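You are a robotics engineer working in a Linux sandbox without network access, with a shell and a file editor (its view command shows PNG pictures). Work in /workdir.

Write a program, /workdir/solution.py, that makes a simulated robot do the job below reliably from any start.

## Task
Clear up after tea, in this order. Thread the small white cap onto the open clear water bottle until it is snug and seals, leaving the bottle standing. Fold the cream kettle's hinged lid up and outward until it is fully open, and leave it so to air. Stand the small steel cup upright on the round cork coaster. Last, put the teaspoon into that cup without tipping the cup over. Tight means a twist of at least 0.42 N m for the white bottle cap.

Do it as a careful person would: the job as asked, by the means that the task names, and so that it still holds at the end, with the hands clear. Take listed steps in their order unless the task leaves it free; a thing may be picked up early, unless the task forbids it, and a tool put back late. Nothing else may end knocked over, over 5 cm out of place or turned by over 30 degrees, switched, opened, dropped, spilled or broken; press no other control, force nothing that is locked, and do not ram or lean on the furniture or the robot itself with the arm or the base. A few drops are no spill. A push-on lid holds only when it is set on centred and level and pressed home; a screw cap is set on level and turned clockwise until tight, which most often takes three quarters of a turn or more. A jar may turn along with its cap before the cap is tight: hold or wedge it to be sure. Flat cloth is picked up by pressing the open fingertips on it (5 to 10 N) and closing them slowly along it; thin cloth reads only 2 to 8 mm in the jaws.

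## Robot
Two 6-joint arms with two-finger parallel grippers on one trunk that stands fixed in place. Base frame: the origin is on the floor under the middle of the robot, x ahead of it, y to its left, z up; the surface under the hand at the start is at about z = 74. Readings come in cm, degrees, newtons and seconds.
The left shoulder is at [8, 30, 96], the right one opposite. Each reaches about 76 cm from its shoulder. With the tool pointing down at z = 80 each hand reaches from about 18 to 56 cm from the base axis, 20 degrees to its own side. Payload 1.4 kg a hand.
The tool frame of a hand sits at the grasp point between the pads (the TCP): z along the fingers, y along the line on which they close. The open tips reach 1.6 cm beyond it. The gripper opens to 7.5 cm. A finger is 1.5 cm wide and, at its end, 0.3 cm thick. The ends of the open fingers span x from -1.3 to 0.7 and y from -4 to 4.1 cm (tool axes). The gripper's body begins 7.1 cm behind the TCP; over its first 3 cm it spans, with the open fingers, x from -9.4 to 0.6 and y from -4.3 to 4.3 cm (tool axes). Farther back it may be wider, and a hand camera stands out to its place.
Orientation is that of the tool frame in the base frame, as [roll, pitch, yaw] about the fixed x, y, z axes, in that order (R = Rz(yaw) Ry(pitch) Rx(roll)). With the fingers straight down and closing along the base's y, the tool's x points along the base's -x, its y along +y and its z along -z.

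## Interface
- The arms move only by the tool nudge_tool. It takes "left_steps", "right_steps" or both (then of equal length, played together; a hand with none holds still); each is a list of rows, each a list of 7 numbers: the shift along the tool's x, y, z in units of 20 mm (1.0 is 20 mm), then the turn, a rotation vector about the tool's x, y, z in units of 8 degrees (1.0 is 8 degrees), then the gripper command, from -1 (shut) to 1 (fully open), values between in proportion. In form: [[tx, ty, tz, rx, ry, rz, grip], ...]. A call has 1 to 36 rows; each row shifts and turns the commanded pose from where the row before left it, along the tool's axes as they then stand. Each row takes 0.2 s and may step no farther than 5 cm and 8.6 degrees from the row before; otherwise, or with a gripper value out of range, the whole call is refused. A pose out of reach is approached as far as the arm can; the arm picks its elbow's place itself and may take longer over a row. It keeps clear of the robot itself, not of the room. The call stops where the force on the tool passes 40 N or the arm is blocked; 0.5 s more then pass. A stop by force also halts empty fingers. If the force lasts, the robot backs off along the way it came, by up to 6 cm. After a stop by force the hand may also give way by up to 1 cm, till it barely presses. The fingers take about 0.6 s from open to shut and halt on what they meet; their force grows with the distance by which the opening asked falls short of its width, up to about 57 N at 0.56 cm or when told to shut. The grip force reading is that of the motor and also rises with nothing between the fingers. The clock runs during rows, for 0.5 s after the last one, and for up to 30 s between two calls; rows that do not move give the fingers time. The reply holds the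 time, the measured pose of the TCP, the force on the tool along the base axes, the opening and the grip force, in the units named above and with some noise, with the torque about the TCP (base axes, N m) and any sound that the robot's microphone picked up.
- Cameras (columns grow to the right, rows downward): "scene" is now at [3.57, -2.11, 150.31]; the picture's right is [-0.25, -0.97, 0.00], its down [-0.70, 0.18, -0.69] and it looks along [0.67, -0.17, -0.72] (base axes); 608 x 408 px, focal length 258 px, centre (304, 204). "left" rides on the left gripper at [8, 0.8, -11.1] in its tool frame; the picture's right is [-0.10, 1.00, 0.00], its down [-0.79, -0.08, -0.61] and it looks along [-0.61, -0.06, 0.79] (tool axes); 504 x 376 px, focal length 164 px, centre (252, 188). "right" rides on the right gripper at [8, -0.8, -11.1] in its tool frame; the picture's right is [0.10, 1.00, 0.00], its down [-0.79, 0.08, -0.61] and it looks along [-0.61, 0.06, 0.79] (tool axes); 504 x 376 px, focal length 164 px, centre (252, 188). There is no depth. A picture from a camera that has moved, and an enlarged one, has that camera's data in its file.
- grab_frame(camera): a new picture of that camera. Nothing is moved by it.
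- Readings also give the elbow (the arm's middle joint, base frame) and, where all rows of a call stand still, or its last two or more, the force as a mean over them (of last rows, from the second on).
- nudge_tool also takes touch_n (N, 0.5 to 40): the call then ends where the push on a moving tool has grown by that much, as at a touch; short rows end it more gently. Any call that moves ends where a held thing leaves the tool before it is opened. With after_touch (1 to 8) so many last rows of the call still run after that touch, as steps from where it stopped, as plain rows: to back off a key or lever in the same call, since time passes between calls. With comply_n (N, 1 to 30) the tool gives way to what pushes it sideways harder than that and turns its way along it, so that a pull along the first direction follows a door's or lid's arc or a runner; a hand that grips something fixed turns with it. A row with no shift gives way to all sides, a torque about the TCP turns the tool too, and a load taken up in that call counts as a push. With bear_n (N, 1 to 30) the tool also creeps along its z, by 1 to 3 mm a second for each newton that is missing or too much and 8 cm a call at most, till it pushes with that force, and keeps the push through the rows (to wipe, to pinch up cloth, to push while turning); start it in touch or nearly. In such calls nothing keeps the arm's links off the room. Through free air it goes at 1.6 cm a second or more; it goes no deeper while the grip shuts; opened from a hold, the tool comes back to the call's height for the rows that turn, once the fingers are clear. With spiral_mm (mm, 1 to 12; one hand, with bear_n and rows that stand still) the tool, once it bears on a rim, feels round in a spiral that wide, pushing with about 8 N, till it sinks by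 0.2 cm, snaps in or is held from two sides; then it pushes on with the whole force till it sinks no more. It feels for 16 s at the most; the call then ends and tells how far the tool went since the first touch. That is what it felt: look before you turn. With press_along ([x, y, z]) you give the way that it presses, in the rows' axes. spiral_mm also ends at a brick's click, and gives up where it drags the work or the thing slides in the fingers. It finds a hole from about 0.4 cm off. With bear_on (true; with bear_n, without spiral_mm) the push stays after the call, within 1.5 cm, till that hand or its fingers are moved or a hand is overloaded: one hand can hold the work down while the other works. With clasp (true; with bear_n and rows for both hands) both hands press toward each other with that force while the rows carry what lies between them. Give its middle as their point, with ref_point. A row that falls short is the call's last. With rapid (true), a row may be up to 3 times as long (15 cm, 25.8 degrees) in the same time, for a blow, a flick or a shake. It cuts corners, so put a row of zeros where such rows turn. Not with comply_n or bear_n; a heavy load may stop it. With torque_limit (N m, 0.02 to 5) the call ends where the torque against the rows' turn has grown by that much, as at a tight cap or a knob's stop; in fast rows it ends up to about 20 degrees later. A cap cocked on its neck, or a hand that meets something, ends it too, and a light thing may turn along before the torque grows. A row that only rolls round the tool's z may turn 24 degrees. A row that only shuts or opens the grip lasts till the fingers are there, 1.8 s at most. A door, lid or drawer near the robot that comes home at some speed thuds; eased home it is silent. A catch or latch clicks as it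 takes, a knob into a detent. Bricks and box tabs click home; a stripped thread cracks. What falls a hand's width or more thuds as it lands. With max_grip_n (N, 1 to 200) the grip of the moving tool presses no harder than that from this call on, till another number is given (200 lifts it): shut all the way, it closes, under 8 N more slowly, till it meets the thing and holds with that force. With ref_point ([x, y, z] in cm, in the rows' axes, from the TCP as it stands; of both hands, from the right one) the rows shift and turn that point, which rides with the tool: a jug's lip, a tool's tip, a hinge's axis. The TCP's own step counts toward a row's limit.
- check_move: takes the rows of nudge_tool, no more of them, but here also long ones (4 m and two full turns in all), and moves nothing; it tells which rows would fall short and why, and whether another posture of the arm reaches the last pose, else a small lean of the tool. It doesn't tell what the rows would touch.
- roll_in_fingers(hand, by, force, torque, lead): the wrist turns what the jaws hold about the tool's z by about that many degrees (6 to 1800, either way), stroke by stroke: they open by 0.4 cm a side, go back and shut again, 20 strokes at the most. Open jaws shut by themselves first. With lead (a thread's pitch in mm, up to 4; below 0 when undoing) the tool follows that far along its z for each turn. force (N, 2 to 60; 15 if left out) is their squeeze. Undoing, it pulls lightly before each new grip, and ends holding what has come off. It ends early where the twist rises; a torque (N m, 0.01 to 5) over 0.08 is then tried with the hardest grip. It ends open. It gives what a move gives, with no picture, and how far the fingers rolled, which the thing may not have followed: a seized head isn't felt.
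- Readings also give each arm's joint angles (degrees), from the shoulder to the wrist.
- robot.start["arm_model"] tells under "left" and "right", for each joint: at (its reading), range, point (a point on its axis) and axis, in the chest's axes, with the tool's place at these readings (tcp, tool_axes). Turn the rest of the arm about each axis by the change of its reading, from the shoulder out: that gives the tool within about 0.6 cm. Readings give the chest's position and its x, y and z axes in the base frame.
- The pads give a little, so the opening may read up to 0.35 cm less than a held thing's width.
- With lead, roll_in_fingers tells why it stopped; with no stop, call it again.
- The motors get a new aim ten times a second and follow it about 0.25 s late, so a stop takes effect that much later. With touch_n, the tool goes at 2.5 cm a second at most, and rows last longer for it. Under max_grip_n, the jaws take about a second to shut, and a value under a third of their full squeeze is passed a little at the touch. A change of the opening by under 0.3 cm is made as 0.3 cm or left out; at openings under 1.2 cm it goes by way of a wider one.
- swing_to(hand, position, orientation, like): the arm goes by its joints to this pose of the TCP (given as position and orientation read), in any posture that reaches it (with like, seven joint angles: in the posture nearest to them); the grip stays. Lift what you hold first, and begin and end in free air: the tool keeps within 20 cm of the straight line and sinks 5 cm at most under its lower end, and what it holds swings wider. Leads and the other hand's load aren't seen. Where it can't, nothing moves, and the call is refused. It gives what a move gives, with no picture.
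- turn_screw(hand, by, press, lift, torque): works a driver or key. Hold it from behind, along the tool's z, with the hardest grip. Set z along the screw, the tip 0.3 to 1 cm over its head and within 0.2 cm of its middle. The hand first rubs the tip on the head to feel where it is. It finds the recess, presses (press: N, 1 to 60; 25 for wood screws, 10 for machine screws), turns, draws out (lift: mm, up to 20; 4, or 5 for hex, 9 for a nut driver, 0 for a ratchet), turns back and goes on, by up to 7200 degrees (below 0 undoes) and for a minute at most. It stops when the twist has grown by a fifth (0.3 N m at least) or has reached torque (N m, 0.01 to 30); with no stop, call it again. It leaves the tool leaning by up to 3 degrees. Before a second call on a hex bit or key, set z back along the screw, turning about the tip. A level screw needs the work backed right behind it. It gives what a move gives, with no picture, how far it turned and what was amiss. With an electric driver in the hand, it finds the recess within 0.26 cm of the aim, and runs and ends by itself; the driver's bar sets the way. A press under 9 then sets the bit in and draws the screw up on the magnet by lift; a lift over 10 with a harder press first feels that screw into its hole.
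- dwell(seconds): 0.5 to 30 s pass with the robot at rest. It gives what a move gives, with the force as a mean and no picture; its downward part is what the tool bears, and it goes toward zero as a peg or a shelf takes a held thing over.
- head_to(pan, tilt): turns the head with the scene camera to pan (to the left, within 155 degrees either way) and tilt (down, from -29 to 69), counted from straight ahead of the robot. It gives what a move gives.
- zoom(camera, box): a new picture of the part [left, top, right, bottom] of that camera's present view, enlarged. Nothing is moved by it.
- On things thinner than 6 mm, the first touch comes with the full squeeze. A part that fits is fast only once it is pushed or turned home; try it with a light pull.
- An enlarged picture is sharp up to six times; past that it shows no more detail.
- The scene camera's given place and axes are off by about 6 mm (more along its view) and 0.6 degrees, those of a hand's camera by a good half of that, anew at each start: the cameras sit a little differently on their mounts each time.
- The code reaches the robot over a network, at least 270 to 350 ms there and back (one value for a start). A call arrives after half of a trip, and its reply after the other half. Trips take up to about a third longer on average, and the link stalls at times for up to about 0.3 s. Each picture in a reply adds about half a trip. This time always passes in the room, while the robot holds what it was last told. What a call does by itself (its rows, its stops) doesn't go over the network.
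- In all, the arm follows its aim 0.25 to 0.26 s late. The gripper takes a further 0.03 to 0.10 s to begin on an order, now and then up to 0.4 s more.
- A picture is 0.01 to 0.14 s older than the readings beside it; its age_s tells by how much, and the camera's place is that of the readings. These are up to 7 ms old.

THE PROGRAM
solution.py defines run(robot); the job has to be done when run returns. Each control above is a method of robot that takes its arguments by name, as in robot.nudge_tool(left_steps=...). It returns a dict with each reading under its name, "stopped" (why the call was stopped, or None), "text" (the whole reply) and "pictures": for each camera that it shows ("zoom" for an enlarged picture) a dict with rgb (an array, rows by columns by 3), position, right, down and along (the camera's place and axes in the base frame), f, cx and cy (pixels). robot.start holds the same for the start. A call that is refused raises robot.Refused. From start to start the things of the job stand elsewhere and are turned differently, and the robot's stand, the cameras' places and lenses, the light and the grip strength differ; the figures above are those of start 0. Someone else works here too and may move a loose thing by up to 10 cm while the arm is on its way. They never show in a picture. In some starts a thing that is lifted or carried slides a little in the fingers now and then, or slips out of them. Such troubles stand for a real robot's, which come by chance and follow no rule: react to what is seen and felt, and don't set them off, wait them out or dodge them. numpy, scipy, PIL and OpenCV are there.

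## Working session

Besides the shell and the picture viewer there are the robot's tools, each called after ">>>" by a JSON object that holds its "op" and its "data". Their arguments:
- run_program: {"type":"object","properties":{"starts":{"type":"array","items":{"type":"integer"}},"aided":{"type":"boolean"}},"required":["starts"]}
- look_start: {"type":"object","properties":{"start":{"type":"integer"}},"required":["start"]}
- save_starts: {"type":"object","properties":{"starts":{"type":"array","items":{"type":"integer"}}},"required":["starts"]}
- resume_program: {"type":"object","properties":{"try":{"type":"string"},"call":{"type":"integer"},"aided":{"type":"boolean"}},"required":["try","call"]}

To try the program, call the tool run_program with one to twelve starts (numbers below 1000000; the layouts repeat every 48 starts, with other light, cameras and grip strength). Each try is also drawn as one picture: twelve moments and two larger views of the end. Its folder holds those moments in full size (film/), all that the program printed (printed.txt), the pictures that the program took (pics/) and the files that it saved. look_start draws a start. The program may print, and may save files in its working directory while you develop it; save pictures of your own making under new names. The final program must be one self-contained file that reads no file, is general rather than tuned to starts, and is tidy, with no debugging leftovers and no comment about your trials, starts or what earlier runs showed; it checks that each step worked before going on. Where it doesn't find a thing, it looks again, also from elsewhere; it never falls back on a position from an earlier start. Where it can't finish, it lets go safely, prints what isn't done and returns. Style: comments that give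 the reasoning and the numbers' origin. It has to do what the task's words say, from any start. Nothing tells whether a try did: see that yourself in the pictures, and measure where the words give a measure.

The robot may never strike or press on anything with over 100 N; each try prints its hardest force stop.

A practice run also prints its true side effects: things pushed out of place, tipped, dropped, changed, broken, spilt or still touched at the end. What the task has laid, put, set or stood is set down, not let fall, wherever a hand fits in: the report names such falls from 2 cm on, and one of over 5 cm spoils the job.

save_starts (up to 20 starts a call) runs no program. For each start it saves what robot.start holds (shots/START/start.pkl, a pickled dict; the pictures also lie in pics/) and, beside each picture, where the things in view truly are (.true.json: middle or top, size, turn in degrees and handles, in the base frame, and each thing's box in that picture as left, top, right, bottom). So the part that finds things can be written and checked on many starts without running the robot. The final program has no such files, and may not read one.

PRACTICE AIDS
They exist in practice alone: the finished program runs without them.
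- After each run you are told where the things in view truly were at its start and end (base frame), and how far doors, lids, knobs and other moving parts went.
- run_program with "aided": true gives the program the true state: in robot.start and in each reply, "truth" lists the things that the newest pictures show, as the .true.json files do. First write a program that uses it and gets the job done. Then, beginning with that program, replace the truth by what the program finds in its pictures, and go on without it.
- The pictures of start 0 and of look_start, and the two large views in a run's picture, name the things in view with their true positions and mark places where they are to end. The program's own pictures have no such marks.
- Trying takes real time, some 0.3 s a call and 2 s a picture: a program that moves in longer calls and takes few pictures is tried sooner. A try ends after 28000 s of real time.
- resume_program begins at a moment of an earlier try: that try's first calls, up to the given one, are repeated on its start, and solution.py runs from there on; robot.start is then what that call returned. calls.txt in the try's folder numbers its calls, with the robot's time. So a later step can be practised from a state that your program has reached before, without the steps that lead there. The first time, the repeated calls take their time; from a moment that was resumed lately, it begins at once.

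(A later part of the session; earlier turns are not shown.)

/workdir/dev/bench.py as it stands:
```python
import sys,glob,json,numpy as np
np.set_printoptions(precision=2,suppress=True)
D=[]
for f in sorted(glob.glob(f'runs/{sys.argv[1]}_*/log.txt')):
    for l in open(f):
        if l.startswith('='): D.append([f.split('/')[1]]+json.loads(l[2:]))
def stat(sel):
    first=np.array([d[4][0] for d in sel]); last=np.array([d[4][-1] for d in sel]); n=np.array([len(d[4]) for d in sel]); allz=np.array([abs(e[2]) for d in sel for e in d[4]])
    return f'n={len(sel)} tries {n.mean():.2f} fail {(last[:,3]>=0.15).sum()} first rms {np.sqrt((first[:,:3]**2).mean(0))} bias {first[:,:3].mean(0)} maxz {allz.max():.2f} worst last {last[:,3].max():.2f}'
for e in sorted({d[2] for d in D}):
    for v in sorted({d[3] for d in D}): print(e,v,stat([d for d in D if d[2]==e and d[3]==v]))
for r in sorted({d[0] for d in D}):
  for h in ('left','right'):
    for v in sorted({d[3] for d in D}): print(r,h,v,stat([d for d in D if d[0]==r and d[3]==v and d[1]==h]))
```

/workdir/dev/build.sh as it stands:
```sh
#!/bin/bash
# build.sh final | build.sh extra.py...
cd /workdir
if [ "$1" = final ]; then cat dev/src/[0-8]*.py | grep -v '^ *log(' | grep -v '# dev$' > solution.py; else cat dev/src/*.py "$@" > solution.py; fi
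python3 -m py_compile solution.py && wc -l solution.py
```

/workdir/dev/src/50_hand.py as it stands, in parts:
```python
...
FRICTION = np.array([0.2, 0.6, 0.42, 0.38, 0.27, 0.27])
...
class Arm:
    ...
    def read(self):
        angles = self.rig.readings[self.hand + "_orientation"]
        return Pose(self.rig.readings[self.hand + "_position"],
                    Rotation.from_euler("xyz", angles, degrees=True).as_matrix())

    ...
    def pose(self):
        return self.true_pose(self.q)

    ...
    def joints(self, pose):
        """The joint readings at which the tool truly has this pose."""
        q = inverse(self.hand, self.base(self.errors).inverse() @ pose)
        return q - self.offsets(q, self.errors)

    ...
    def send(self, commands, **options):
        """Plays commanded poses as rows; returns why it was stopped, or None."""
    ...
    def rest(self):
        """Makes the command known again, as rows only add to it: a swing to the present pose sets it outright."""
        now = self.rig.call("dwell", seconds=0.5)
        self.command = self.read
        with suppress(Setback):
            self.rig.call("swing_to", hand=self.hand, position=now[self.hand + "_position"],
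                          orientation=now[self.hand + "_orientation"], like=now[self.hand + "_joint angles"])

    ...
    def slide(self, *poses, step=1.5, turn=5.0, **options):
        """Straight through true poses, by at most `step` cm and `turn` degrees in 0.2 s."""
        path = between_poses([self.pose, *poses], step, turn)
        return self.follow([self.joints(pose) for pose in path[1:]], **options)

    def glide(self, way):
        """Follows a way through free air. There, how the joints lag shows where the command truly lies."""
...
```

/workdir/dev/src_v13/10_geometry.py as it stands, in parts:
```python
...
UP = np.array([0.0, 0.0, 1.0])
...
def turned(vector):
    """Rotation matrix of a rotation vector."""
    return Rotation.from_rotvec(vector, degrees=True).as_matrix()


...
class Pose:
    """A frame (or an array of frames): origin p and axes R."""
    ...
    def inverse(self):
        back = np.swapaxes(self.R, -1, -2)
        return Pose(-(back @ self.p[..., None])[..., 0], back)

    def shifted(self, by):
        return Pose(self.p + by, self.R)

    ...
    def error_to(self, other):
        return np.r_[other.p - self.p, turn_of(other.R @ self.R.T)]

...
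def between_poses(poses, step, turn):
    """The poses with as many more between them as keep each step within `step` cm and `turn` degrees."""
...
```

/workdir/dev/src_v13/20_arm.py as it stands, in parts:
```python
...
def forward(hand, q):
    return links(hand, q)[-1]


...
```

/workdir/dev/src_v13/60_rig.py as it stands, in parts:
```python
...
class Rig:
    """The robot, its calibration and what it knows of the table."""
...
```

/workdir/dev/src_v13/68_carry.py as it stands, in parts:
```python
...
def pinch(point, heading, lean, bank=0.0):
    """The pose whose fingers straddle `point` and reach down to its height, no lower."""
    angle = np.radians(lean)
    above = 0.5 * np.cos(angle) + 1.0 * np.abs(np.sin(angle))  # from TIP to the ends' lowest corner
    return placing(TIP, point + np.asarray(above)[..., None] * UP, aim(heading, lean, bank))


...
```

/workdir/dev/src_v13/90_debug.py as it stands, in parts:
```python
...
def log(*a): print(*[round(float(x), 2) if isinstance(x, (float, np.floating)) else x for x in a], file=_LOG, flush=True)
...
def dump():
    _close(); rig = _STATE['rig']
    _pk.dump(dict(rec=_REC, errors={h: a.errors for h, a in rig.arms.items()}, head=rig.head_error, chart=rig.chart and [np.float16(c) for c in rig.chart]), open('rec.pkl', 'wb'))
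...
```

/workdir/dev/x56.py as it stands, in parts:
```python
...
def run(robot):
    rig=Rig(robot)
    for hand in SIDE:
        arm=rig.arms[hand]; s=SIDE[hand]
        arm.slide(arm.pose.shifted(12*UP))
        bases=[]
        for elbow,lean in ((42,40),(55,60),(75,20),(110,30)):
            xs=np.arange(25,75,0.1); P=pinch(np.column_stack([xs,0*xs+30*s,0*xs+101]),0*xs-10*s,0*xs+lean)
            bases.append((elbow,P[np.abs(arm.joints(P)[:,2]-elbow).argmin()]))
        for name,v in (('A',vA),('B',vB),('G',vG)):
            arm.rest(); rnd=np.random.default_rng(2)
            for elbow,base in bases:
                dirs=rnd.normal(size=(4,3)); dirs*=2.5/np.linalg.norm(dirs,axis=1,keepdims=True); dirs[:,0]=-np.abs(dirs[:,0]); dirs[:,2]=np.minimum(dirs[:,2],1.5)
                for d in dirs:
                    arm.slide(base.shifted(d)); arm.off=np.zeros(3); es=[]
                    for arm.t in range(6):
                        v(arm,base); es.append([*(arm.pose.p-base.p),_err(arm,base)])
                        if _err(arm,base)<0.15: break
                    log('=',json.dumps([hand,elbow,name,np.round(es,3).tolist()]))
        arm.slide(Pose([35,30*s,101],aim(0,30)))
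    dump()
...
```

```bash
cd /workdir && cat > dev/x57.py <<'E'

W=np.array([1, 1, 0.5, 0.08, 0.08, 0.08])
def _err(arm,pose): return np.linalg.norm(arm.pose.error_to(pose) * W)
def _way(arm,*poses,step=1.5): return [arm.joints(on) for on in between_poses([arm.pose, *poses], step, 5.0)[1:]]
def vA(arm,pose):
    arm.glide(_way(arm,pose))
def vS(arm,pose):
    q0,q1=arm.q,arm.joints(pose)
    way=[q0+(q1-q0)*s for s in (0.3,0.55,0.75,0.9,1.0)]
    arm.glide(way)
def vH(arm,pose):
    q0,q1=arm.q,arm.joints(pose)
    s=np.sign(q1-q0)*np.clip(8*np.abs(q1-q0),0,FRICTION)
    l0=np.clip(inverse(arm.hand,arm.command)-q0,-FRICTION,FRICTION); l1=np.clip(l0+8*(q1-q0),-FRICTION,FRICTION)
    arm.send([forward(arm.hand,q0+l0+(q1+l1-q0-l0)*s) for s in (0.3,0.55,0.75,0.9,1.0)])
def vN(arm,pose):
    miss=pose.p-arm.pose.p
    if arm.t==0: return vA(arm,pose)
    arm.send([arm.command.shifted(0.6*miss*s) for s in (0.5,1)])
def run(robot):
    rig=Rig(robot); arm=rig.arms['left']
    arm.slide(arm.pose.shifted(6*UP))
    for elbow,lean in ((47,40),(56,45)):
        xs=np.arange(25,75,0.1); P=pinch(np.column_stack([xs,0*xs+28,0*xs+91]),0*xs+10,0*xs+lean)
        base=P[np.abs(arm.joints(P)[:,2]-elbow).argmin()]
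        arm.slide(base)
        for name,v in (('A',vA),('S',vS),('H',vH),('N',vN)):
            arm.rest(); rnd=np.random.default_rng(2)
            for d in [[0,0,1.1]]*5+[[0,0,-1],[-1,0,0.5],[0,1,0.5]]:
                arm.slide(base.shifted(d),step=0.4); es=[]
                for arm.t in range(6):
                    v(arm,base); es.append([*(arm.pose.p-base.p),_err(arm,base)])
                    log('   q',name,np.array(rig.readings['left_joint angles'])[[1,3,4]],(arm.q-arm.joints(base))[1:4],(inverse('left',arm.command)-arm.q)[1:4],arm.pose.p-base.p)
                    if _err(arm,base)<0.15: break
                log('=',json.dumps(['left',elbow,name,np.round(es,3).tolist()]))
    dump()
import json
E
dev/build.sh dev/x57.py
```

```text
1913 solution.py
```

>>> {"op": "run_program", "data": {"starts": [36,84], "aided": true}}

```text
start 36: the program ran to its end; ended at 406 s after 277 calls; force stops 0; side effects: none; picture: runs/065_start36/film.png
truly, at the start (base frame, cm): water bottle middle [61.5, 13.0, 82.9], turned 178.0 degrees; kettle lid middle [71.2, -4.9, 93.9], turned to -0.0 degrees (shut 0.0, open 82.0); steel cup middle [48.6, -28.6, 76.6], turned -6.0 degrees; coaster middle [45.4, 2.6, 74.3], turned 135.0 degrees; teaspoon middle [40.4, -16.6, 74.7], turned -100.0 degrees; white bottle cap middle [60.9, 21.0, 74.8], turned -180.0 degrees; battery middle [60.5, -51.0, 74.5], turned 90.0 degrees; battery middle [63.0, -51.0, 74.5], turned -100.0 degrees; used battery box middle [58.0, -60.5, 76.2], turned -180.0 degrees; wipe pack lid middle [74.5, 41.5, 79.0], turned to -0.0 degrees (shut 0.0, open 150.0); wet wipe pack middle [74.5, 41.5, 76.6], turned 112.0 degrees; drying cloth middle [77.9, -37.2, 74.1],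 its own corners [[88.5, -21.3, 74.2], [62.9, -26.3, 74.5], [67.7, -52.2, 74.1], [93.2, -47.1, 74.3]], 100% lying open; kettle switch middle [76.4, -14.7, 76.2], turned to -0.0 degrees (shut 0.0, open 14.0); kettle middle [74.0, -5.0, 83.8], turned 0.0 degrees
truly, at the end (base frame, cm): water bottle middle [61.5, 13.0, 82.9], turned 178.0 degrees; kettle lid middle [71.2, -4.9, 93.9], turned to -0.0 degrees (shut 0.0, open 82.0); steel cup middle [48.6, -28.6, 76.6], turned -6.0 degrees; coaster middle [45.4, 2.6, 74.3], turned 135.0 degrees; teaspoon middle [40.4, -16.6, 74.7], turned -100.0 degrees; white bottle cap middle [60.9, 21.0, 74.8], turned -180.0 degrees; wipe pack lid middle [74.5, 41.5, 79.0], turned to -0.0 degrees (shut 0.0, open 150.0); wet wipe pack middle [74.5, 41.5, 76.6], turned 112.0 degrees; steel flask middle [92.0, 22.9, 84.6], turned 60.0 degrees; battery middle [60.5, -51.0, 74.5], turned 90.0 degrees; white strainer collar middle [94.8, 36.4, 75.8], turned 180.0 degrees; battery middle [63.0, -51.0, 74.5], turned -100.0 degrees; kettle middle [74.0, -5.0, 83.8], turned 0.0 degrees; crumpled wipe middle [94.8, 45.9, 74.8], its own corners [[101.4, 48.2, 74.5], [92.9, 51.0, 75.0], [87.0, 43.7, 74.9], [103.1, 44.4, 74.3]], 51% lying open; used battery box middle [58.0, -60.5, 76.2], turned -180.0 degrees; blue bottle cap middle [96.5, 3.9, 89.8], turned 180.0 degrees
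truly, parts that move: kettle lid turns from 0 (shut) to 82 (open) degrees: -0 at the start, -0 to -0 on the way, -0 at the end; wipe pack lid turns from 0 (shut) to 150 (open) degrees: -0 at the start, -0 to -0 on the way, -0 at the end; kettle switch turns from 0 (shut) to 14 (open) degrees: -0 at the start, -0 to -0 on the way, -0 at the end

start 84: the program ran to its end; ended at 466 s after 296 calls; force stops 0; side effects: none; picture: runs/065_start84/film.png
truly, at the start (base frame, cm): water bottle middle [61.5, 13.0, 82.9], turned 178.0 degrees; kettle lid middle [71.2, -4.9, 93.9], turned to -0.0 degrees (shut 0.0, open 82.0); steel cup middle [48.6, -28.6, 76.6], turned -6.0 degrees; coaster middle [45.4, 2.6, 74.3], turned 135.0 degrees; teaspoon middle [40.4, -16.6, 74.7], turned -100.0 degrees; white bottle cap middle [60.9, 21.0, 74.8], turned -180.0 degrees; battery middle [60.5, -51.0, 74.5], turned 90.0 degrees; battery middle [63.0, -51.0, 74.5], turned -100.0 degrees; used battery box middle [58.0, -60.5, 76.2], turned -180.0 degrees; wipe pack lid middle [74.5, 41.5, 79.0], turned to -0.0 degrees (shut 0.0, open 150.0); wet wipe pack middle [74.5, 41.5, 76.6], turned 112.0 degrees; drying cloth middle [77.9, -37.2, 74.1], its own corners [[88.5, -21.3, 74.2], [62.9, -26.3, 74.5], [67.7, -52.2, 74.1], [93.2, -47.1, 74.3]], 100% lying open; kettle switch middle [76.4, -14.7, 76.2], turned to -0.0 degrees (shut 0.0, open 14.0); kettle middle [74.0, -5.0, 83.8], turned 0.0 degrees
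truly, at the end (base frame, cm): water bottle middle [61.5, 13.0, 82.9], turned 178.0 degrees; kettle lid middle [71.2, -4.9, 93.9], turned to -0.0 degrees (shut 0.0, open 82.0); steel cup middle [48.6, -28.6, 76.6], turned -6.0 degrees; coaster middle [45.4, 2.6, 74.3], turned 135.0 degrees; teaspoon middle [40.4, -16.6, 74.7], turned -100.0 degrees; white bottle cap middle [60.9, 21.0, 74.8], turned -180.0 degrees; wipe pack lid middle [74.5, 41.5, 79.0], turned to -0.0 degrees (shut 0.0, open 150.0); wet wipe pack middle [74.5, 41.5, 76.6], turned 112.0 degrees; steel flask middle [92.0, 22.9, 84.6], turned 60.0 degrees; battery middle [60.5, -51.0, 74.5], turned 90.0 degrees; white strainer collar middle [94.8, 36.4, 75.8], turned 180.0 degrees; battery middle [63.0, -51.0, 74.5], turned -100.0 degrees; kettle middle [74.0, -5.0, 83.8], turned 0.0 degrees; crumpled wipe middle [94.8, 45.9, 74.8], its own corners [[101.4, 48.2, 74.5], [92.9, 51.0, 75.0], [87.0, 43.7, 74.9], [103.1, 44.4, 74.3]], 51% lying open; used battery box middle [58.0, -60.5, 76.2], turned -180.0 degrees; blue bottle cap middle [96.5, 3.9, 89.8], turned 180.0 degrees
truly, parts that move: kettle lid turns from 0 (shut) to 82 (open) degrees: -0 at the start, -0 to -0 on the way, -0 at the end; wipe pack lid turns from 0 (shut) to 150 (open) degrees: -0 at the start, -0 to -0 on the way, -0 at the end; kettle switch turns from 0 (shut) to 14 (open) degrees: -0 at the start, -0 to -0 on the way, -0 at the end
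```

```bash
cd /workdir && python3 dev/bench.py 065 | head -8; grep '^   q' runs/065_start36/log.txt | head -60
```

```text
47 A n=16 tries 4.31 fail 6 first rms [0.12 0.11 0.51] bias [-0.01  0.07 -0.02] maxz 1.11 worst last 0.25
47 H n=16 tries 2.88 fail 2 first rms [0.11 0.12 0.27] bias [-0.02 -0.02 -0.19] maxz 0.57 worst last 0.29
47 N n=16 tries 2.44 fail 0 first rms [0.14 0.09 0.57] bias [ 0.   -0.01 -0.03] maxz 1.56 worst last 0.15
47 S n=16 tries 4.31 fail 6 first rms [0.09 0.11 0.45] bias [-0.04 -0.03 -0.18] maxz 0.84 worst last 0.26
56 A n=16 tries 2.94 fail 3 first rms [0.1  0.11 0.3 ] bias [ 0.02 -0.05  0.01] maxz 0.73 worst last 0.33
56 H n=16 tries 2.88 fail 3 first rms [0.07 0.11 0.3 ] bias [-0.   -0.   -0.06] maxz 0.52 worst last 0.24
56 N n=16 tries 2.25 fail 0 first rms [0.08 0.09 0.28] bias [ 0.    0.06 -0.05] maxz 0.62 worst last 0.13
56 S n=16 tries 3.44 fail 3 first rms [0.1  0.1  0.37] bias [-0.04  0.02 -0.19] maxz 0.66 worst last 0.26
   q A [52.8 48.1 40.5] [ 0.34  1.24 -0.61] [-0.16 -0.2  -0.07] [-0.21  0.26 -1.01]
   q A [52.4 47.1 41.2] [ 0.06 -0.02  0.26] [-0.63 -0.41  0.25] [-0.09 -0.16 -0.1 ]
   q A [52.4 46.5 41.1] [-0.12 -0.45  0.08] [-0.48  0.21 -0.46] [0.12 0.11 0.4 ]
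   q A [52.5 46.6 41. ] [-0.   -0.37  0.06] [ 0.51  0.62 -0.44] [ 0.09 -0.16  0.23]
   q A [52.6 47.2 40.5] [ 0.03  0.31 -0.54] [0.51 0.27 0.16] [ 0.09  0.09 -0.12]
   q A [52.8 46.9 40.7] [ 0.33 -0.02 -0.31] [-0.11  0.43 -0.22] [ 0.1   0.08 -0.26]
   q A [52.6 47.4 40.9] [ 0.04  0.7  -0.32] [-0.62 -0.28  0.58] [-0.12 -0.07 -0.43]
   q A [52.5 45.9 41.9] [-0.12 -0.87  0.7 ] [-0.48  0.02  0.03] [0.03 0.08 0.54]
   q A [52.7 47.7 40.7] [ 0.32  0.59 -0.29] [ 0.15  0.13 -0.23] [-0.11 -0.16 -0.64]
   q A [52.4 46.3 41.8] [-0.13 -0.49  0.72] [-0.53 -0.18 -0.34] [-0.09  0.14  0.3 ]
   q A [52.8 47.1 41.1] [0.29 0.16 0.08] [ 0.26  0.34 -0.42] [-0.1   0.01 -0.41]
   q A [52.5 47.4 40.8] [-0.07  0.64 -0.45] [-0.57  0.1  -0.16] [-0.04  0.13 -0.25]
   q A [52.4 46.3 41.5] [-0.21 -0.34  0.23] [ 0.16 -0.25  0.26] [ 0.03 -0.12  0.38]
   q A [52.7 47.4 40.4] [ 0.18  0.58 -0.75] [0.42 0.13 0.37] [ 0.07  0.19 -0.4 ]
   q A [52.5 46.9 41.5] [-0.08  0.02  0.38] [-0.52 -0.43  0.19] [-0.14 -0.04 -0.01]
   q A [52.5 46.1 40.7] [-0.07 -0.63 -0.43] [ 0.16  0.21 -0.17] [0.37 0.18 0.56]
   q A [52.6 47.  41.1] [ 0.02  0.3  -0.08] [0.58 0.27 0.42] [-0.07 -0.11 -0.19]
   q A [52.6 47.  40.7] [ 0.17 -0.11 -0.19] [-0.69  0.47 -0.29] [ 0.09 -0.01 -0.07]
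   q A [52.6 46.2 41.8] [ 0.06 -0.62  0.58] [-0.32  0.62 -0.58] [-0.01  0.08  0.22]
   q A [52.3 46.1 41.4] [-0.28 -0.76  0.3 ] [-0.32 -0.04  0.23] [0.15 0.02 0.71]
   q A [52.8 47.5 40. ] [ 0.22  0.62 -1.03] [0.38 0.11 0.14] [ 0.15 -0.07 -0.41]
   q A [52.8 46.6 41.3] [ 0.3  -0.24  0.17] [-0.8 -0.3  0.3] [ 0.01  0.07 -0.18]
   q A [51.6 47.7 40.9] [-0.94  0.92 -0.27] [ 0.8  -0.62  0.52] [-0.16  0.07  0.42]
   q A [53.  46.3 41.4] [ 0.44 -0.42  0.19] [ 0.38 -0.21  0.19] [ 0.04 -0.23 -0.21]
   q A [53.1 46.6 41. ] [ 0.5  -0.23 -0.14] [-0.8   0.54 -0.24] [ 0.11  0.04 -0.32]
   q A [52.9 46.8 41.6] [ 0.44 -0.14  0.54] [-0.8   0.56 -0.16] [-0.18 -0.14 -0.46]
   q A [52.9 46.8 41.6] [ 0.47 -0.22  0.54] [-0.8   0.62 -0.58] [-0.15  0.02 -0.45]
   q A [52.5 46.8 41.1] [-0.06  0.07 -0.1 ] [-0.57  0.35 -0.33] [ 0.01 -0.17  0.04]
   q A [52.2 46.9 40.8] [-0.33  0.04 -0.25] [ 0.76  0.4  -0.25] [ 0.09 -0.07  0.37]
   q A [52.3 46.8 41.1] [-0.25 -0.08 -0.03] [0.8  0.18 0.41] [0.05 0.1  0.31]
   q A [52.3 47.5 41.1] [-0.28  0.77 -0.14] [ 0.8  -0.35  0.52] [-0.19 -0.06 -0.18]
   q A [52.5 46.5 41.6] [-0.11 -0.28  0.47] [ 0.71 -0.28 -0.09] [-0.07  0.13  0.19]
   q A [52.6 46.2 41.6] [-0.01 -0.5   0.45] [ 0.61  0.62 -0.58] [-0.01 -0.06  0.25]
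   q S [52.8 47.7 40.6] [ 0.27  0.85 -0.51] [ 0.33 -0.43  0.13] [-0.12 -0.14 -0.72]
   q S [52.6 45.9 41.9] [ 0.09 -1.08  0.89] [-0.69  0.62 -0.51] [0.02 0.12 0.42]
   q S [52.7 46.8 41.2] [ 0.29 -0.24  0.19] [-0.8   0.62 -0.57] [-0.   -0.07 -0.17]
   q S [52.8 46.8 41.4] [ 0.25 -0.14  0.26] [-0.8   0.49 -0.58] [-0.06 -0.1  -0.21]
   q S [52.7 47.1 41.1] [0.1  0.21 0.  ] [-0.7   0.21 -0.38] [-0.07  0.11 -0.24]
   q S [52.5 46.6 40.9] [-0.1  -0.17 -0.3 ] [-0.5  -0.25 -0.08] [ 0.16 -0.22  0.27]
   q S [52.5 47.5 41.1] [-0.17  0.87 -0.1 ] [ 0.49 -0.45  0.48] [-0.24  0.11 -0.37]
   q S [52.6 46.4 41.7] [-0.05 -0.33  0.48] [ 0.65 -0.09 -0.1 ] [-0.06 -0.03  0.16]
   q S [52.6 47.5 40.7] [ 0.23  0.38 -0.21] [-0.8   0.23 -0.28] [-0.06  0.13 -0.44]
   q S [52.4 46.1 41.6] [ 0.01 -0.98  0.73] [-0.61  0.56 -0.35] [ 0.05 -0.03  0.48]
   q S [52.5 46.7 41.2] [-0.11  0.05 -0.03] [-0.49  0.37 -0.35] [0.   0.15 0.09]
   q S [52.3 47.3 41.1] [-0.21  0.46 -0.06] [ 0.61 -0.45 -0.02] [-0.12 -0.17 -0.07]
   q S [52.4 47.2 41.1] [-0.17  0.36 -0.  ] [ 0.77 -0.62  0.38] [-0.1   0.13 -0.06]
   q S [52.3 46.7 41.3] [-0.29 -0.06  0.13] [ 0.8  -0.36  0.25] [-0.02 -0.1   0.3 ]
   q S [52.7 46.6 41.3] [ 0.26 -0.42  0.26] [ 0.21  0.62 -0.58] [ 0.03 -0.09 -0.05]
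   q S [52.8 47.2 41.1] [ 0.24  0.36 -0.05] [-0.8   0.24 -0.36] [-0.12 -0.07 -0.46]
   q S [52.6 46.4 41. ] [ 0.13 -0.58 -0.01] [-0.73  0.16  0.02] [0.19 0.09 0.24]
   q S [52.2 48.1 40.5] [-0.28  1.05 -0.48] [-0.32 -0.62  0.58] [-0.16 -0.13 -0.3 ]
   q S [52.3 47.  41. ] [-0.27  0.25 -0.17] [ 0.8  -0.62  0.55] [-0.01  0.18  0.15]
   q S [52.3 47.1 41. ] [-0.24  0.19 -0.08] [ 0.8  -0.61  0.46] [-0.03 -0.14  0.13]
   q S [52.5 46.4 41.6] [-0.06 -0.53  0.6 ] [ 0.66  0.11 -0.22] [-0.04  0.22  0.28]
   q S [52.1 46.2 41.4] [-0.45 -0.56  0.29] [-0.15  0.14  0.09] [0.1  0.11 0.76]
   q S [52.4 47.8 40.1] [-0.12  0.91 -0.99] [ 0.72 -0.49  0.58] [ 0.05 -0.09 -0.26]
   q S [52.7 46.4 41.3] [ 0.07 -0.3   0.13] [ 0.53 -0.12  0.25] [0.05 0.1  0.1 ]
   q S [51.7 47.9 40.3] [-0.84  1.13 -0.87] [ 0.8  -0.62  0.58] [-0.01  0.16  0.31]
   q S [53.  45.5 42.1] [ 0.61 -1.59  1.13] [-0.01  0.62 -0.58] [ 0.08 -0.15  0.17]
   q S [53.1 46.4 41.7] [ 0.67 -0.6   0.7 ] [-0.8   0.62 -0.58] [-0.09  0.15 -0.43]/workdir/dev/bench.py:9: RuntimeWarning: Mean of empty slice.
  return f'n={len(sel)} tries {n.mean():.2f} fail {(last[:,3]>=0.15).sum()} first rms {np.sqrt((first[:,:3]**2).mean(0))} bias {first[:,:3].mean(0)} maxz {allz.max():.2f} worst last {last[:,3].max():.2f}'
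numpy/_core/_methods.py:144: RuntimeWarning: invalid value encountered in scalar divide
  ret = ret.dtype.type(ret / rcount)
Traceback (most recent call last):
  File "/workdir/dev/bench.py", line 14, in <module>
    for v in sorted({d[3] for d in D}): print(r,h,v,stat([d for d in D if d[0]==r and d[3]==v and d[1]==h]))
                                                    ~~~~^^^^^^^^^^^^^^^^^^^^^^^^^^^^^^^^^^^^^^^^^^^^^^^^^^^
  File "/workdir/dev/bench.py", line 9, in stat
    return f'n={len(sel)} tries {n.mean():.2f} fail {(last[:,3]>=0.15).sum()} first rms {np.sqrt((first[:,:3]**2).mean(0))} bias {first[:,:3].mean(0)} maxz {allz.max():.2f} worst last {last[:,3].max():.2f}'
                                                      ~~~~^^^^^
IndexError: too many indices for array: array is 1-dimensional, but 2 were indexed
```

```bash
cd /workdir && grep -h '^=' runs/065_*/log.txt | grep '"N"' | python3 -c "
import sys,json
for l in sys.stdin:
    d=json.loads(l[2:]); print(d[1], ' | '.join('%5.2f %5.2f %5.2f'%tuple(e[:3]) for e in d[3]))
"; grep -n -A8 "def error_to\|def corrected" dev/src/10_geometry.py
python3 - <<'E'
s=open('dev/x56.py').read()
s=s.replace("def run(robot):","""def vN(arm,pose,g=0.6):
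    if arm.t==0: return vA(arm,pose)
    miss=arm.pose.error_to(pose)
    arm.send([Pose(arm.command.p+g*miss[:3]*s,turned(g*miss[3:]*s)@arm.command.R) for s in (0.5,1)])
def vM(arm,pose):
    if arm.t==0: return vA(arm,pose)
    miss=arm.pose.error_to(pose)
    arm.send([Pose(arm.command.p+0.8*miss[:3],turned(0.8*miss[3:])@arm.command.R)])
def run(robot):""").replace("(('A',vA),('B',vB),('G',vG))","(('N',vN),('M',vM))").replace("((42,40),(55,60),(75,20),(110,30))","((42,40),(55,60),(75,20),(110,30),(95,85))").replace("size=(4,3)","size=(5,3)")
open('dev/x58.py','w').write(s)
E
dev/build.sh dev/x58.py
```

```text
47 -0.19 -0.05 -0.62 |  0.16 -0.10  0.72 | -0.09 -0.05 -0.32 | -0.03 -0.05 -0.16
47 -0.02 -0.06 -0.32 | -0.03 -0.01 -0.32 |  0.09 -0.13  0.26 |  0.09 -0.06  0.29 | -0.01 -0.05 -0.00
47 -0.06 -0.09 -0.09
47 -0.01 -0.06 -0.33 | -0.04 -0.06 -0.32 |  0.06 -0.06  0.01
47  0.10 -0.15 -0.07 |  0.07 -0.14 -0.20 | -0.03 -0.06 -0.32 | -0.07 -0.05 -0.35 |  0.10  0.01  0.31 |  0.01 -0.04 -0.06
47 -0.06 -0.07 -0.09
47  0.21  0.03  1.20 | -0.04  0.06 -0.03
47 -0.04 -0.01 -0.28
56 -0.03  0.08 -0.14
56  0.07  0.08  0.07
56  0.02  0.06  0.09
56 -0.02  0.06 -0.30 | -0.03  0.04 -0.31 | -0.10  0.01 -0.36 | -0.01  0.00  0.13
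56  0.01  0.10 -0.23 |  0.00  0.09 -0.25 |  0.00  0.01 -0.25
56 -0.19  0.13 -0.27 | -0.03  0.08  0.18
56  0.12  0.00  0.62 | -0.02  0.04  0.16
56  0.06  0.02  0.21
47 -0.07 -0.01 -0.56 |  0.01 -0.08 -0.16
47  0.06 -0.08 -0.09
47 -0.17 -0.03 -0.52 | -0.03  0.00  0.07
47 -0.06  0.23 -0.22 |  0.10  0.02  0.32 |  0.12  0.08  0.21 | -0.01  0.02 -0.18
47 -0.01  0.09 -0.11
47 -0.12 -0.05 -0.05
47  0.40  0.10  1.56 | -0.01  0.19 -0.63 | -0.03 -0.09 -0.36 |  0.01  0.03 -0.13
47  0.09  0.05  0.10
56  0.06 -0.06 -0.16
56 -0.02  0.05  0.18
56  0.13  0.20 -0.13 | -0.05  0.11 -0.43 | -0.08  0.02 -0.46 | -0.07  0.00 -0.20
56 -0.02  0.04 -0.19
56 -0.06  0.11 -0.43 | -0.08  0.09 -0.39 | -0.13  0.08 -0.18 |  0.02  0.03  0.16
56 -0.04 -0.01 -0.25
56 -0.08 -0.01  0.35 |  0.02  0.14  0.21 |  0.02  0.12  0.08
56 -0.04  0.16 -0.29 | -0.05 -0.21 -0.32 | -0.09 -0.14 -0.25 |  0.07 -0.07  0.23 |  0.09 -0.04  0.25 |  0.00 -0.03 -0.03
92:    def corrected(self, error):
93-        """Shifted by error[:3] and turned about its origin by the rotation vector error[3:]."""
94-        return Pose(self.p + error[:3], turned(error[3:]) @ self.R)
95-
96:    def error_to(self, other):
97-        return np.r_[other.p - self.p, turn_of(other.R @ self.R.T)]
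98-
99-    def distance(self, other, per_degree=0.1):
100-        error = self.error_to(other)
101-        return max(np.linalg.norm(error[:3]), per_degree * np.linalg.norm(error[3:]))
102-
103-    def swung(self, pivot, R):
104-        """Turned by R about the point `pivot`."""
1919 solution.py
```

>>> {"op": "run_program", "data": {"starts": [18,165,5,26], "aided": true}}

```text
start 18: the program ran to its end; ended at 492 s after 363 calls; force stops 0; side effects: none; picture: runs/066_start18/film.png
truly, at the start (base frame, cm): water bottle middle [54.4, 11.1, 82.9], turned -65.0 degrees; kettle lid middle [72.6, -9.9, 93.9], turned to -0.0 degrees (shut 0.0, open 82.0); steel cup middle [57.0, -30.0, 76.6], turned -120.0 degrees; coaster middle [54.2, -13.9, 74.3], turned 81.0 degrees; teaspoon middle [37.7, -5.7, 74.7], turned 166.0 degrees; white bottle cap middle [62.3, 16.0, 74.8], turned -180.0 degrees; battery middle [60.5, -56.0, 74.5], turned 90.0 degrees; wipe pack lid middle [74.5, 36.5, 79.0], turned to -0.0 degrees (shut 0.0, open 150.0); wet wipe pack middle [74.5, 36.5, 76.6], turned 112.0 degrees; battery middle [63.0, -56.0, 74.5], turned -100.0 degrees; kettle middle [75.4, -10.0, 83.8], turned 0.0 degrees; kettle switch middle [77.8, -19.7, 76.2], turned to -0.0 degrees (shut 0.0, open 14.0); used battery box middle [58.0, -65.5, 76.2], turned -180.0 degrees; drying cloth middle [77.9, -42.2, 74.1], its own corners [[88.5, -26.3, 74.2], [62.9, -31.3, 74.5], [67.7, -57.2, 74.1], [93.2, -52.1, 74.3]], 100% lying open
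truly, at the end (base frame, cm): water bottle middle [54.4, 11.1, 82.9], turned -65.0 degrees; kettle lid middle [72.6, -9.9, 93.9], turned to -0.0 degrees (shut 0.0, open 82.0); steel cup middle [57.0, -30.0, 76.6], turned -120.0 degrees; coaster middle [54.2, -13.9, 74.3], turned 81.0 degrees; teaspoon middle [37.7, -5.7, 74.7], turned 166.0 degrees; white bottle cap middle [62.3, 16.0, 74.8], turned -180.0 degrees
truly, parts that move: kettle lid turns from 0 (shut) to 82 (open) degrees: -0 at the start, -0 to -0 on the way, -0 at the end; wipe pack lid turns from 0 (shut) to 150 (open) degrees: -0 at the start, -0 to -0 on the way, -0 at the end; kettle switch turns from 0 (shut) to 14 (open) degrees: -0 at the start, -0 to -0 on the way, -0 at the end

start 165: the program ran to its end; ended at 458 s after 322 calls; force stops 0; side effects: none; picture: runs/066_start165/film.png
truly, at the start (base frame, cm): water bottle middle [44.6, 7.3, 82.9], turned 152.0 degrees; kettle lid middle [64.6, 8.1, 93.9], turned to -0.0 degrees (shut 0.0, open 82.0); steel cup middle [59.2, -20.6, 76.6], turned -69.0 degrees; coaster middle [50.3, -3.2, 74.3], turned -55.0 degrees; teaspoon middle [33.9, -6.5, 74.7], turned -58.0 degrees; white bottle cap middle [38.9, 19.1, 74.8], turned -135.0 degrees; wipe pack lid middle [37.5, 53.8, 79.0], turned to -0.0 degrees (shut 0.0, open 150.0); wet wipe pack middle [37.4, 53.7, 76.6], turned 157.0 degrees; steel flask middle [63.0, 52.9, 84.6], turned 105.0 degrees; kettle middle [66.6, 10.0, 83.8], turned 45.0 degrees; blue bottle cap middle [76.2, 32.2, 89.8], turned -135.0 degrees; frosted bottle middle [76.2, 32.2, 82.1], turned -135.0 degrees; white strainer collar middle [55.5, 64.5, 75.8], turned -135.0 degrees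; crumpled wipe middle [48.7, 71.2, 74.8], its own corners [[51.7, 77.5, 74.5], [43.8, 73.5, 75.0], [44.7, 64.2, 74.9], [55.6, 76.0, 74.3]], 51% lying open
truly, at the end (base frame, cm): water bottle middle [44.6, 7.3, 82.9], turned 152.0 degrees; kettle lid middle [64.6, 8.1, 93.9], turned to -0.0 degrees (shut 0.0, open 82.0); steel cup middle [59.2, -20.6, 76.6], turned -69.0 degrees; coaster middle [50.3, -3.2, 74.3], turned -55.0 degrees; teaspoon middle [33.9, -6.5, 74.7], turned -58.0 degrees; white bottle cap middle [38.9, 19.1, 74.8], turned -135.0 degrees; wipe pack lid middle [37.5, 53.8, 79.0], turned to -0.0 degrees (shut 0.0, open 150.0); wet wipe pack middle [37.4, 53.7, 76.6], turned 157.0 degrees; steel flask middle [63.0, 52.9, 84.6], turned 105.0 degrees; kettle middle [66.6, 10.0, 83.8], turned 45.0 degrees; blue bottle cap middle [76.2, 32.2, 89.8], turned -135.0 degrees
truly, parts that move: kettle lid turns from 0 (shut) to 82 (open) degrees: -0 at the start, -0 to -0 on the way, -0 at the end; wipe pack lid turns from 0 (shut) to 150 (open) degrees: -0 at the start, -0 to -0 on the way, -0 at the end; kettle switch turns from 0 (shut) to 14 (open) degrees: -0 at the start, -0 to -0 on the way, -0 at the end

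start 5: the program ran to its end; ended at 489 s after 356 calls; force stops 0; side effects: none; picture: runs/066_start5/film.png
truly, at the start (base frame, cm): water bottle middle [38.9, 8.8, 82.9], turned 59.0 degrees; kettle lid middle [61.6, -4.9, 93.9], turned to -0.0 degrees (shut 0.0, open 82.0); steel cup middle [44.8, -27.7, 76.6], turned 5.0 degrees; coaster middle [45.0, -6.5, 74.3], turned 6.0 degrees; teaspoon middle [28.0, -7.2, 74.7], turned 84.0 degrees; white bottle cap middle [51.3, 21.0, 74.8], turned -180.0 degrees; battery middle [55.5, -51.0, 74.5], turned 90.0 degrees; battery middle [58.0, -51.0, 74.5], turned -100.0 degrees; wipe pack lid middle [69.5, 41.5, 79.0], turned to -0.0 degrees (shut 0.0, open 150.0); kettle switch middle [66.8, -14.7, 76.2], turned to -0.0 degrees (shut 0.0, open 14.0); wet wipe pack middle [69.5, 41.5, 76.6], turned 112.0 degrees; kettle middle [64.4, -5.0, 83.8], turned 0.0 degrees; used battery box middle [53.0, -60.5, 76.2], turned -180.0 degrees; drying cloth middle [72.9, -37.2, 74.1], its own corners [[83.5, -21.3, 74.2], [57.9, -26.3, 74.5], [62.7, -52.2, 74.1], [88.2, -47.1, 74.3]], 100% lying open
truly, at the end (base frame, cm): water bottle middle [38.9, 8.8, 82.9], turned 59.0 degrees; kettle lid middle [61.6, -4.9, 93.9], turned to -0.0 degrees (shut 0.0, open 82.0); steel cup middle [44.8, -27.7, 76.6], turned 5.0 degrees; coaster middle [45.0, -6.5, 74.3], turned 6.0 degrees; teaspoon middle [28.0, -7.2, 74.7], turned 84.0 degrees; white bottle cap middle [51.3, 21.0, 74.8], turned -180.0 degrees; battery middle [55.5, -51.0, 74.5], turned 90.0 degrees; battery middle [58.0, -51.0, 74.5], turned -100.0 degrees; wipe pack lid middle [69.5, 41.5, 79.0], turned to -0.0 degrees (shut 0.0,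 open 150.0); used battery box middle [53.0, -60.5, 76.2], turned -180.0 degrees; kettle switch middle [66.8, -14.7, 76.2], turned to -0.0 degrees (shut 0.0, open 14.0); kettle middle [64.4, -5.0, 83.8], turned 0.0 degrees; wet wipe pack middle [69.5, 41.5, 76.6], turned 112.0 degrees
truly, parts that move: kettle lid turns from 0 (shut) to 82 (open) degrees: -0 at the start, -0 to -0 on the way, -0 at the end; wipe pack lid turns from 0 (shut) to 150 (open) degrees: -0 at the start, -0 to -0 on the way, -0 at the end; kettle switch turns from 0 (shut) to 14 (open) degrees: -0 at the start, -0 to -0 on the way, -0 at the end

start 26: the program ran to its end; ended at 474 s after 337 calls; force stops 0; side effects: none; picture: runs/066_start26/film.png
truly, at the start (base frame, cm): water bottle middle [35.4, 8.2, 82.9], turned 2.0 degrees; kettle lid middle [64.7, -4.9, 93.9], turned to -0.0 degrees (shut 0.0, open 82.0); steel cup middle [45.0, -28.5, 76.6], turned -35.0 degrees; coaster middle [47.6, 4.0, 74.3], turned -134.0 degrees; teaspoon middle [36.2, -9.6, 74.7], turned -77.0 degrees; white bottle cap middle [54.4, 21.0, 74.8], turned -180.0 degrees; battery middle [60.5, -51.0, 74.5], turned 90.0 degrees; battery middle [63.0, -51.0, 74.5], turned -100.0 degrees; kettle switch middle [69.9, -14.7, 76.2], turned to -0.0 degrees (shut 0.0, open 14.0); wipe pack lid middle [74.5, 41.5, 79.0], turned to -0.0 degrees (shut 0.0, open 150.0); used battery box middle [58.0, -60.5, 76.2], turned -180.0 degrees; kettle middle [67.5, -5.0, 83.8], turned 0.0 degrees; wet wipe pack middle [74.5, 41.5, 76.6], turned 112.0 degrees; drying cloth middle [77.9, -37.2, 74.1], its own corners [[88.5, -21.3, 74.2], [62.9, -26.3, 74.5], [67.7, -52.2, 74.1], [93.2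, -47.1, 74.3]], 100% lying open
truly, at the end (base frame, cm): water bottle middle [35.4, 8.2, 82.9], turned 2.0 degrees; kettle lid middle [64.7, -4.9, 93.9], turned to -0.0 degrees (shut 0.0, open 82.0); steel cup middle [45.0, -28.5, 76.6], turned -35.0 degrees; coaster middle [47.6, 4.0, 74.3], turned -134.0 degrees; teaspoon middle [36.2, -9.6, 74.7], turned -77.0 degrees; white bottle cap middle [54.4, 21.0, 74.8], turned -180.0 degrees; battery middle [60.5, -51.0, 74.5], turned 90.0 degrees; battery middle [63.0, -51.0, 74.5], turned -100.0 degrees
truly, parts that move: kettle lid turns from 0 (shut) to 82 (open) degrees: -0 at the start, -0 to -0 on the way, -0 at the end; kettle switch turns from 0 (shut) to 14 (open) degrees: -0 at the start, -0 to -0 on the way, -0 at the end; wipe pack lid turns from 0 (shut) to 150 (open) degrees: -0 at the start, -0 to -0 on the way, -0 at the end
```

```bash
cd /workdir && python3 dev/bench.py 066 | head -10; python3 dev/bench.py 063 | grep " A " | head -4
```

```text
42 M n=40 tries 2.62 fail 6 first rms [0.15 0.1  0.2 ] bias [0.03 0.01 0.12] maxz 1.49 worst last 0.24
42 N n=40 tries 2.23 fail 3 first rms [0.12 0.1  0.21] bias [ 0.01 -0.    0.09] maxz 1.15 worst last 0.25
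55 M n=40 tries 2.55 fail 5 first rms [0.08 0.11 0.31] bias [-0.01  0.02 -0.06] maxz 1.06 worst last 0.33
55 N n=40 tries 2.52 fail 7 first rms [0.08 0.09 0.32] bias [0.01 0.02 0.06] maxz 0.78 worst last 0.42
75 M n=40 tries 2.48 fail 1 first rms [0.12 0.08 0.17] bias [ 0.03 -0.02 -0.05] maxz 0.54 worst last 0.15
75 N n=40 tries 2.38 fail 3 first rms [0.11 0.08 0.18] bias [ 0.02  0.02 -0.08] maxz 0.41 worst last 0.19
95 M n=40 tries 2.45 fail 0 first rms [0.09 0.11 0.45] bias [-0.01  0.    0.13] maxz 0.82 worst last 0.15
95 N n=40 tries 2.52 fail 1 first rms [0.11 0.11 0.38] bias [ 0.   -0.01  0.13] maxz 0.76 worst last 0.15
110 M n=40 tries 1.57 fail 0 first rms [0.09 0.07 0.17] bias [-0.01 -0.02 -0.04] maxz 0.58 worst last 0.14
110 N n=40 tries 1.93 fail 0 first rms [0.1  0.11 0.17] bias [-0.01 -0.01 -0.03] maxz 0.37 worst last 0.15
42 A n=32 tries 2.00 fail 2 first rms [0.11 0.09 0.2 ] bias [ 0.01 -0.02  0.1 ] maxz 1.08 worst last 0.34
55 A n=32 tries 2.62 fail 4 first rms [0.09 0.1  0.34] bias [0.01 0.03 0.11] maxz 0.65 worst last 0.36
75 A n=32 tries 1.75 fail 0 first rms [0.09 0.09 0.15] bias [ 0.04 -0.02 -0.03] maxz 0.38 worst last 0.15
110 A n=32 tries 1.41 fail 0 first rms [0.09 0.09 0.13] bias [-0.   -0.01 -0.07] maxz 0.27 worst last 0.15
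```

```bash
cd /workdir; cat dev/src/00_head.py dev/src/60_rig.py dev/src/65_find.py
```

```text
"""Clear up after tea: cap the bottle, open the kettle, cup on coaster, spoon in cup.

Lengths are in cm in the base frame; angles are in degrees unless a line says otherwise.
"""
from collections import namedtuple
from contextlib import suppress
from functools import cached_property

import cv2
import numpy as np
from scipy.optimize import least_squares
from scipy.sparse.csgraph import dijkstra
from scipy.spatial.distance import cdist
from scipy.spatial.transform import Rotation


# ---------------------------------------------------------------------------- the whole robot

class Rig:
    """The robot, its calibration and what it knows of the table."""

    def __init__(self, robot):
        self.robot, self.readings = robot, robot.start
        self.things = {}  # where each thing that stands free was last seen
        self.cap = "off"  # then "on" the bottle's neck, then "tight"
        self.cap_turn = 0.0  # how far it has been screwed on
        self.arms = {hand: Arm(self, hand) for hand in SIDE}
        self.head_error = np.zeros(6)
        self.whole = {}  # the newest whole picture of each camera
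        self.chart = None

    def call(self, name, **arguments):
        try:
            reply = getattr(self.robot, name)(**arguments)
        except self.robot.Refused as refusal:
            raise Setback(f"the robot refused {name}: {refusal}") from refusal
        if "left_position" in reply:
            self.readings = reply
        return reply

    def picture(self, camera, box=None):
        """A new view with its true pose, and with the arms masked."""
        if box is None:
            view = self.whole[camera] = View(self.call("grab_frame", camera=camera)["pictures"][camera])
        else:
            view = View(self.call("zoom", camera=camera, box=[float(edge) for edge in box])["pictures"]["zoom"])
            view.wood_tint = view.wood_tint if view.wood_seen else self.whole[camera].wood_tint
        if camera == "scene":
            view.pose = view.given.corrected(self.head_error)
        else:
            view.pose = self.arms[camera].camera(self.arms[camera].q)
        for hand, arm in self.arms.items():
            view.hide_hand(arm.pose, arm.gap)
            if hand != camera:
                view.hide_balls(*arm.balls())
        return view

    def close_up(self, camera, points, margin=1.0):
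        """A view enlarged so that it holds the points with `margin` cm to spare."""
        whole = self.whole[camera]
        pose = whole.pose if camera == "scene" else self.arms[camera].camera(self.arms[camera].q)
        points = np.reshape(points, (-1, 3))
        pixels = whole.project(points, pose)
        spare = margin * whole.f / max(((points - pose.p) @ pose.R[:, 2]).min(), 5)
        low, high = pixels.min(0) - spare, pixels.max(0) + spare
        size = whole.size * np.clip(((high - low) / whole.size).max(), 1 / 6, 1)
        corner = np.clip((low + high - size) / 2, 0, whole.size - size)
        return self.picture(camera, [*corner, *(corner + size)])

    def sight(self, arm, rough=False):
        """A whole picture from a free hand, whose grain also refines that arm's calibration."""
        view = self.picture(arm.hand)
        found = (not rough and register(self.chart, view, rough=False)) or register(self.chart, view, rough=True)
        if found and (rough or np.linalg.norm(view.pose.error_to(found[0])[:3]) < 2.0):
            some = np.linspace(0, len(found[1]) - 1, min(40, len(found[1]) // 2)).astype(int)
            arm.sightings.append((arm.q, found[1][some], found[2][some]))
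            arm.refit()
            view.pose = arm.camera(arm.q)
        return view

    def draw_chart(self, views):
        """Merges the grain in the head's views; sharper views count more."""
        layers = [(*grain(view), view.f ** 2) for view in views]
        weight = sum(shown * sharp for _, shown, sharp in layers)
        merged = sum(streaks * shown * sharp for streaks, shown, sharp in layers) / (weight + 1)
        self.chart = merged.astype(np.float32), (weight > 0).astype(np.float32)

    def calibrate(self):
        """Finds the errors of both arms and of the head's camera.

        The table's grain is the target: the head charts it, and the hands look at it from postures
        that work all joints. These lie above the bottle's height and short of the kettle.
        """
        for arm in self.arms.values():
            arm.sightings.clear()
            arm.slide(arm.pose.shifted((98 - arm.pose.p[2]) * UP))
            arm.park()
        self.call("head_to", pan=0, tilt=55)
        self.picture("scene")
        views = [self.close_up("scene", [[18, y, TABLE], [18, y + 45, TABLE], [80, y + 22, TABLE]]) for y in (-45, 0)]
        self.draw_chart(views)
        for hand, arm in self.arms.items():
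            side = SIDE[hand]
            self.sight(arm, rough=True)
            for x, y, z, heading, lean, bank in ((36, 24, 98, 65, 0, 0), (45, 22, 101, -5, 42, 0),
                                                 (43, 2, 100, -35, 22, 0), (30, 4, 98, -60, 5, 20),
                                                 (34, 16, 98, -100, 0, 0), (26, 24, 98, -20, 5, -22)):
                arm.travel(Pose([x, y * side, z], aim(heading * side, lean, bank * side)))
                self.sight(arm, rough=True)
            arm.park()
            if len(arm.sightings) < 3:
                raise Setback(f"the {hand} hand's camera shows too little of the table")
        head, arms = views[0].pose, list(self.arms.values())

        def ground(head_error):
            """Where charted points truly lie, if the head's camera is off by so much."""
            return lambda points: on_table(head.corrected(head_error), (points - head.p) @ head.R)

        def misses(x):
            parts = [x[:6] / 0.6]
            for arm, errors in zip(arms, x[6:].reshape(2, -1)):
                parts += arm.grain_misses(errors, ground(x[:6])) + [(errors - ERROR_USUAL) / ERROR_SPREAD]
            return np.concatenate(parts)

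        x = least_squares(misses, np.concatenate([np.zeros(6)] + [arm.errors for arm in arms]), max_nfev=10).x
        for arm, errors in zip(arms, x[6:].reshape(2, -1)):
            arm.errors = errors
            arm.sightings = [(q, rays, ground(x[:6])(points)) for q, rays, points in arm.sightings]
        self.head_error = x[:6]
        for view in views + [self.whole["scene"]]:
            view.pose = view.given.corrected(self.head_error)
        self.draw_chart(views)

    def mask_things(self, view, name, place=None):
        """Masks the loads and the other things; with a `place`, only things that may stand before it."""
        for other_name, other in self.things.items():
            away = np.linalg.norm((other.p - view.pose.p)[:2])
            before = place is None or (other_name != "coaster" and away < np.linalg.norm((place - view.pose.p)[:2]) + 3)
            if other_name != name and before:
                other.hide(view)
        for arm in self.arms.values():
            if arm.load:
                balls = arm.load.balls()
                view.hide_balls(arm.pose.at(balls[:, :3]), balls[:, 3])

    def look(self, name, camera="scene", guess=None, **how):
        """Fits a thing anew in a close-up of the place where it was, or where it is guessed to be."""
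        thing = guess or self.things[name]
        view = self.close_up(camera, thing.points(), 2.0)
        self.mask_things(view, name, thing.p)
        return thing.fitted(view, **how)

    def search(self, name, camera="scene"):
        """Searches all of the table that a camera shows. True if the thing is found; it is then noted."""
        if camera == "scene":
            view = self.close_up(camera, [[18, -40, TABLE], [18, 40, TABLE], [80, 0, TABLE + 23]])
        else:
            view = self.picture(camera)
        self.mask_things(view, name)
        spots = CHART[::2, ::2].reshape(-1, 3)
        spots = spots[(np.hypot(spots[:, 0], spots[:, 1]) < 86) & (np.abs(spots[:, 1]) < 52)]
        coaster = name != "coaster" and self.things.get("coaster")
        for guess in scan(view, SHAPES[name], spots):
            if coaster and np.linalg.norm(guess.p - coaster.p) < COASTER_RADIUS:
                guess.pose = guess.pose.shifted(COASTER_HEIGHT * UP)
            thing = self.look(name, camera, guess) if guess.fit > 0.3 else guess
            # A find takes more proof than a thing in its old place; the spoon's handle alone looks like any strip.
            if thing.fit > 0.7 and thing.shown > (0.8 if name == "spoon" else 0.25):
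                log("found", name, camera, thing.p, thing.fit, thing.shown, tr(NAMES[name]))
                thing = self.whole_kettle(thing) if name == "kettle" else thing
                if thing:
                    self.things[name] = thing
                    return True
        return False

    def whole_kettle(self, body):
        """The kettle with its turn, or None. The head sees that roughly by the dark top, and finely by the handle."""
        before = self.things.get("kettle")
        if before and before.shape is OPEN_KETTLE:  # the raised lid hides the handle
            return Thing(OPEN_KETTLE, Pose(body.p, before.pose.R), body.fit, body.shown)
        view = self.close_up("scene", body.pose.at(lathe((10, 0), (14, 21))))
        self.mask_things(view, "kettle", body.p)
        rough = scan(view, KETTLE, body.p[None])
        if not rough:
            return None
        view.hide_hull(body.points())
        turns = np.arange(-30, 31, 6)  # a glint on the lid may mislead the rough turn by 25 degrees
        fits = [Thing(KETTLE, rough[0].pose.swung(body.p, about(2, turn))).fitted(view, TURNED) for turn in turns]
        best = fits[np.argmax([handle.fit for handle in fits] - 0.005 * np.abs(turns))]
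        log("kettle turn", bearing(rough[0].pose.R[:, 0]), bearing(best.pose.R[:, 0]), best.fit)
        return Thing(KETTLE, best.pose, body.fit, body.shown)

    def spot(self, name, camera="scene"):
        """Looks for a thing where it was and, if it is gone, all over the table. True if its place is known.

        A thing that is merely hidden counts as still there. One that is gone stays noted as an
        obstacle, but unconfirmed.
        """
        if camera != "scene":
            self.sight(self.arms[camera])
        if name in self.things:
            before, now = self.things[name], self.look(name, camera)
            log("spot", name, camera, now.p, now.fit, now.shown, tr(NAMES[name]))
            if now.is_there:
                self.things[name] = now
            elif now.is_gone:
                self.things[name] = Thing(before.shape, before.pose)
        return self.is_known(name) or self.search(name, camera)

    def is_known(self, name):
        return name in self.things and self.things[name].is_there

    def locate(self, name):
        """Where a thing is. If the head doesn't find it, the arms make way, and then look themselves."""
        free = [arm for arm in self.arms.values() if not arm.engaged]
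        seen = self.is_known(name)
        if not seen:
            for arm in free:
                arm.park()
            seen = self.spot(name)
        for x, y, z, heading, lean in ((45, 32, 101, -10, 42), (48, 8, 103, -25, 42), (32, 15, 100, -40, 15)):
            for arm in free:
                lookout = Pose([x, y * SIDE[arm.hand], z], aim(heading * SIDE[arm.hand], lean))
                if not seen and arm.margin(lookout) > 1:
                    arm.travel(lookout)
                    seen = self.spot(name, arm.hand)
                    arm.park()
        if not seen:
            self.things.pop(name, None)
            raise Setback(f"the {name} isn't to be seen")
        return self.things[name]

    def survey(self):
        """Brings the places of all known things up to date, as far as the head sees them."""
        for name in list(self.things):
            self.spot(name)
```

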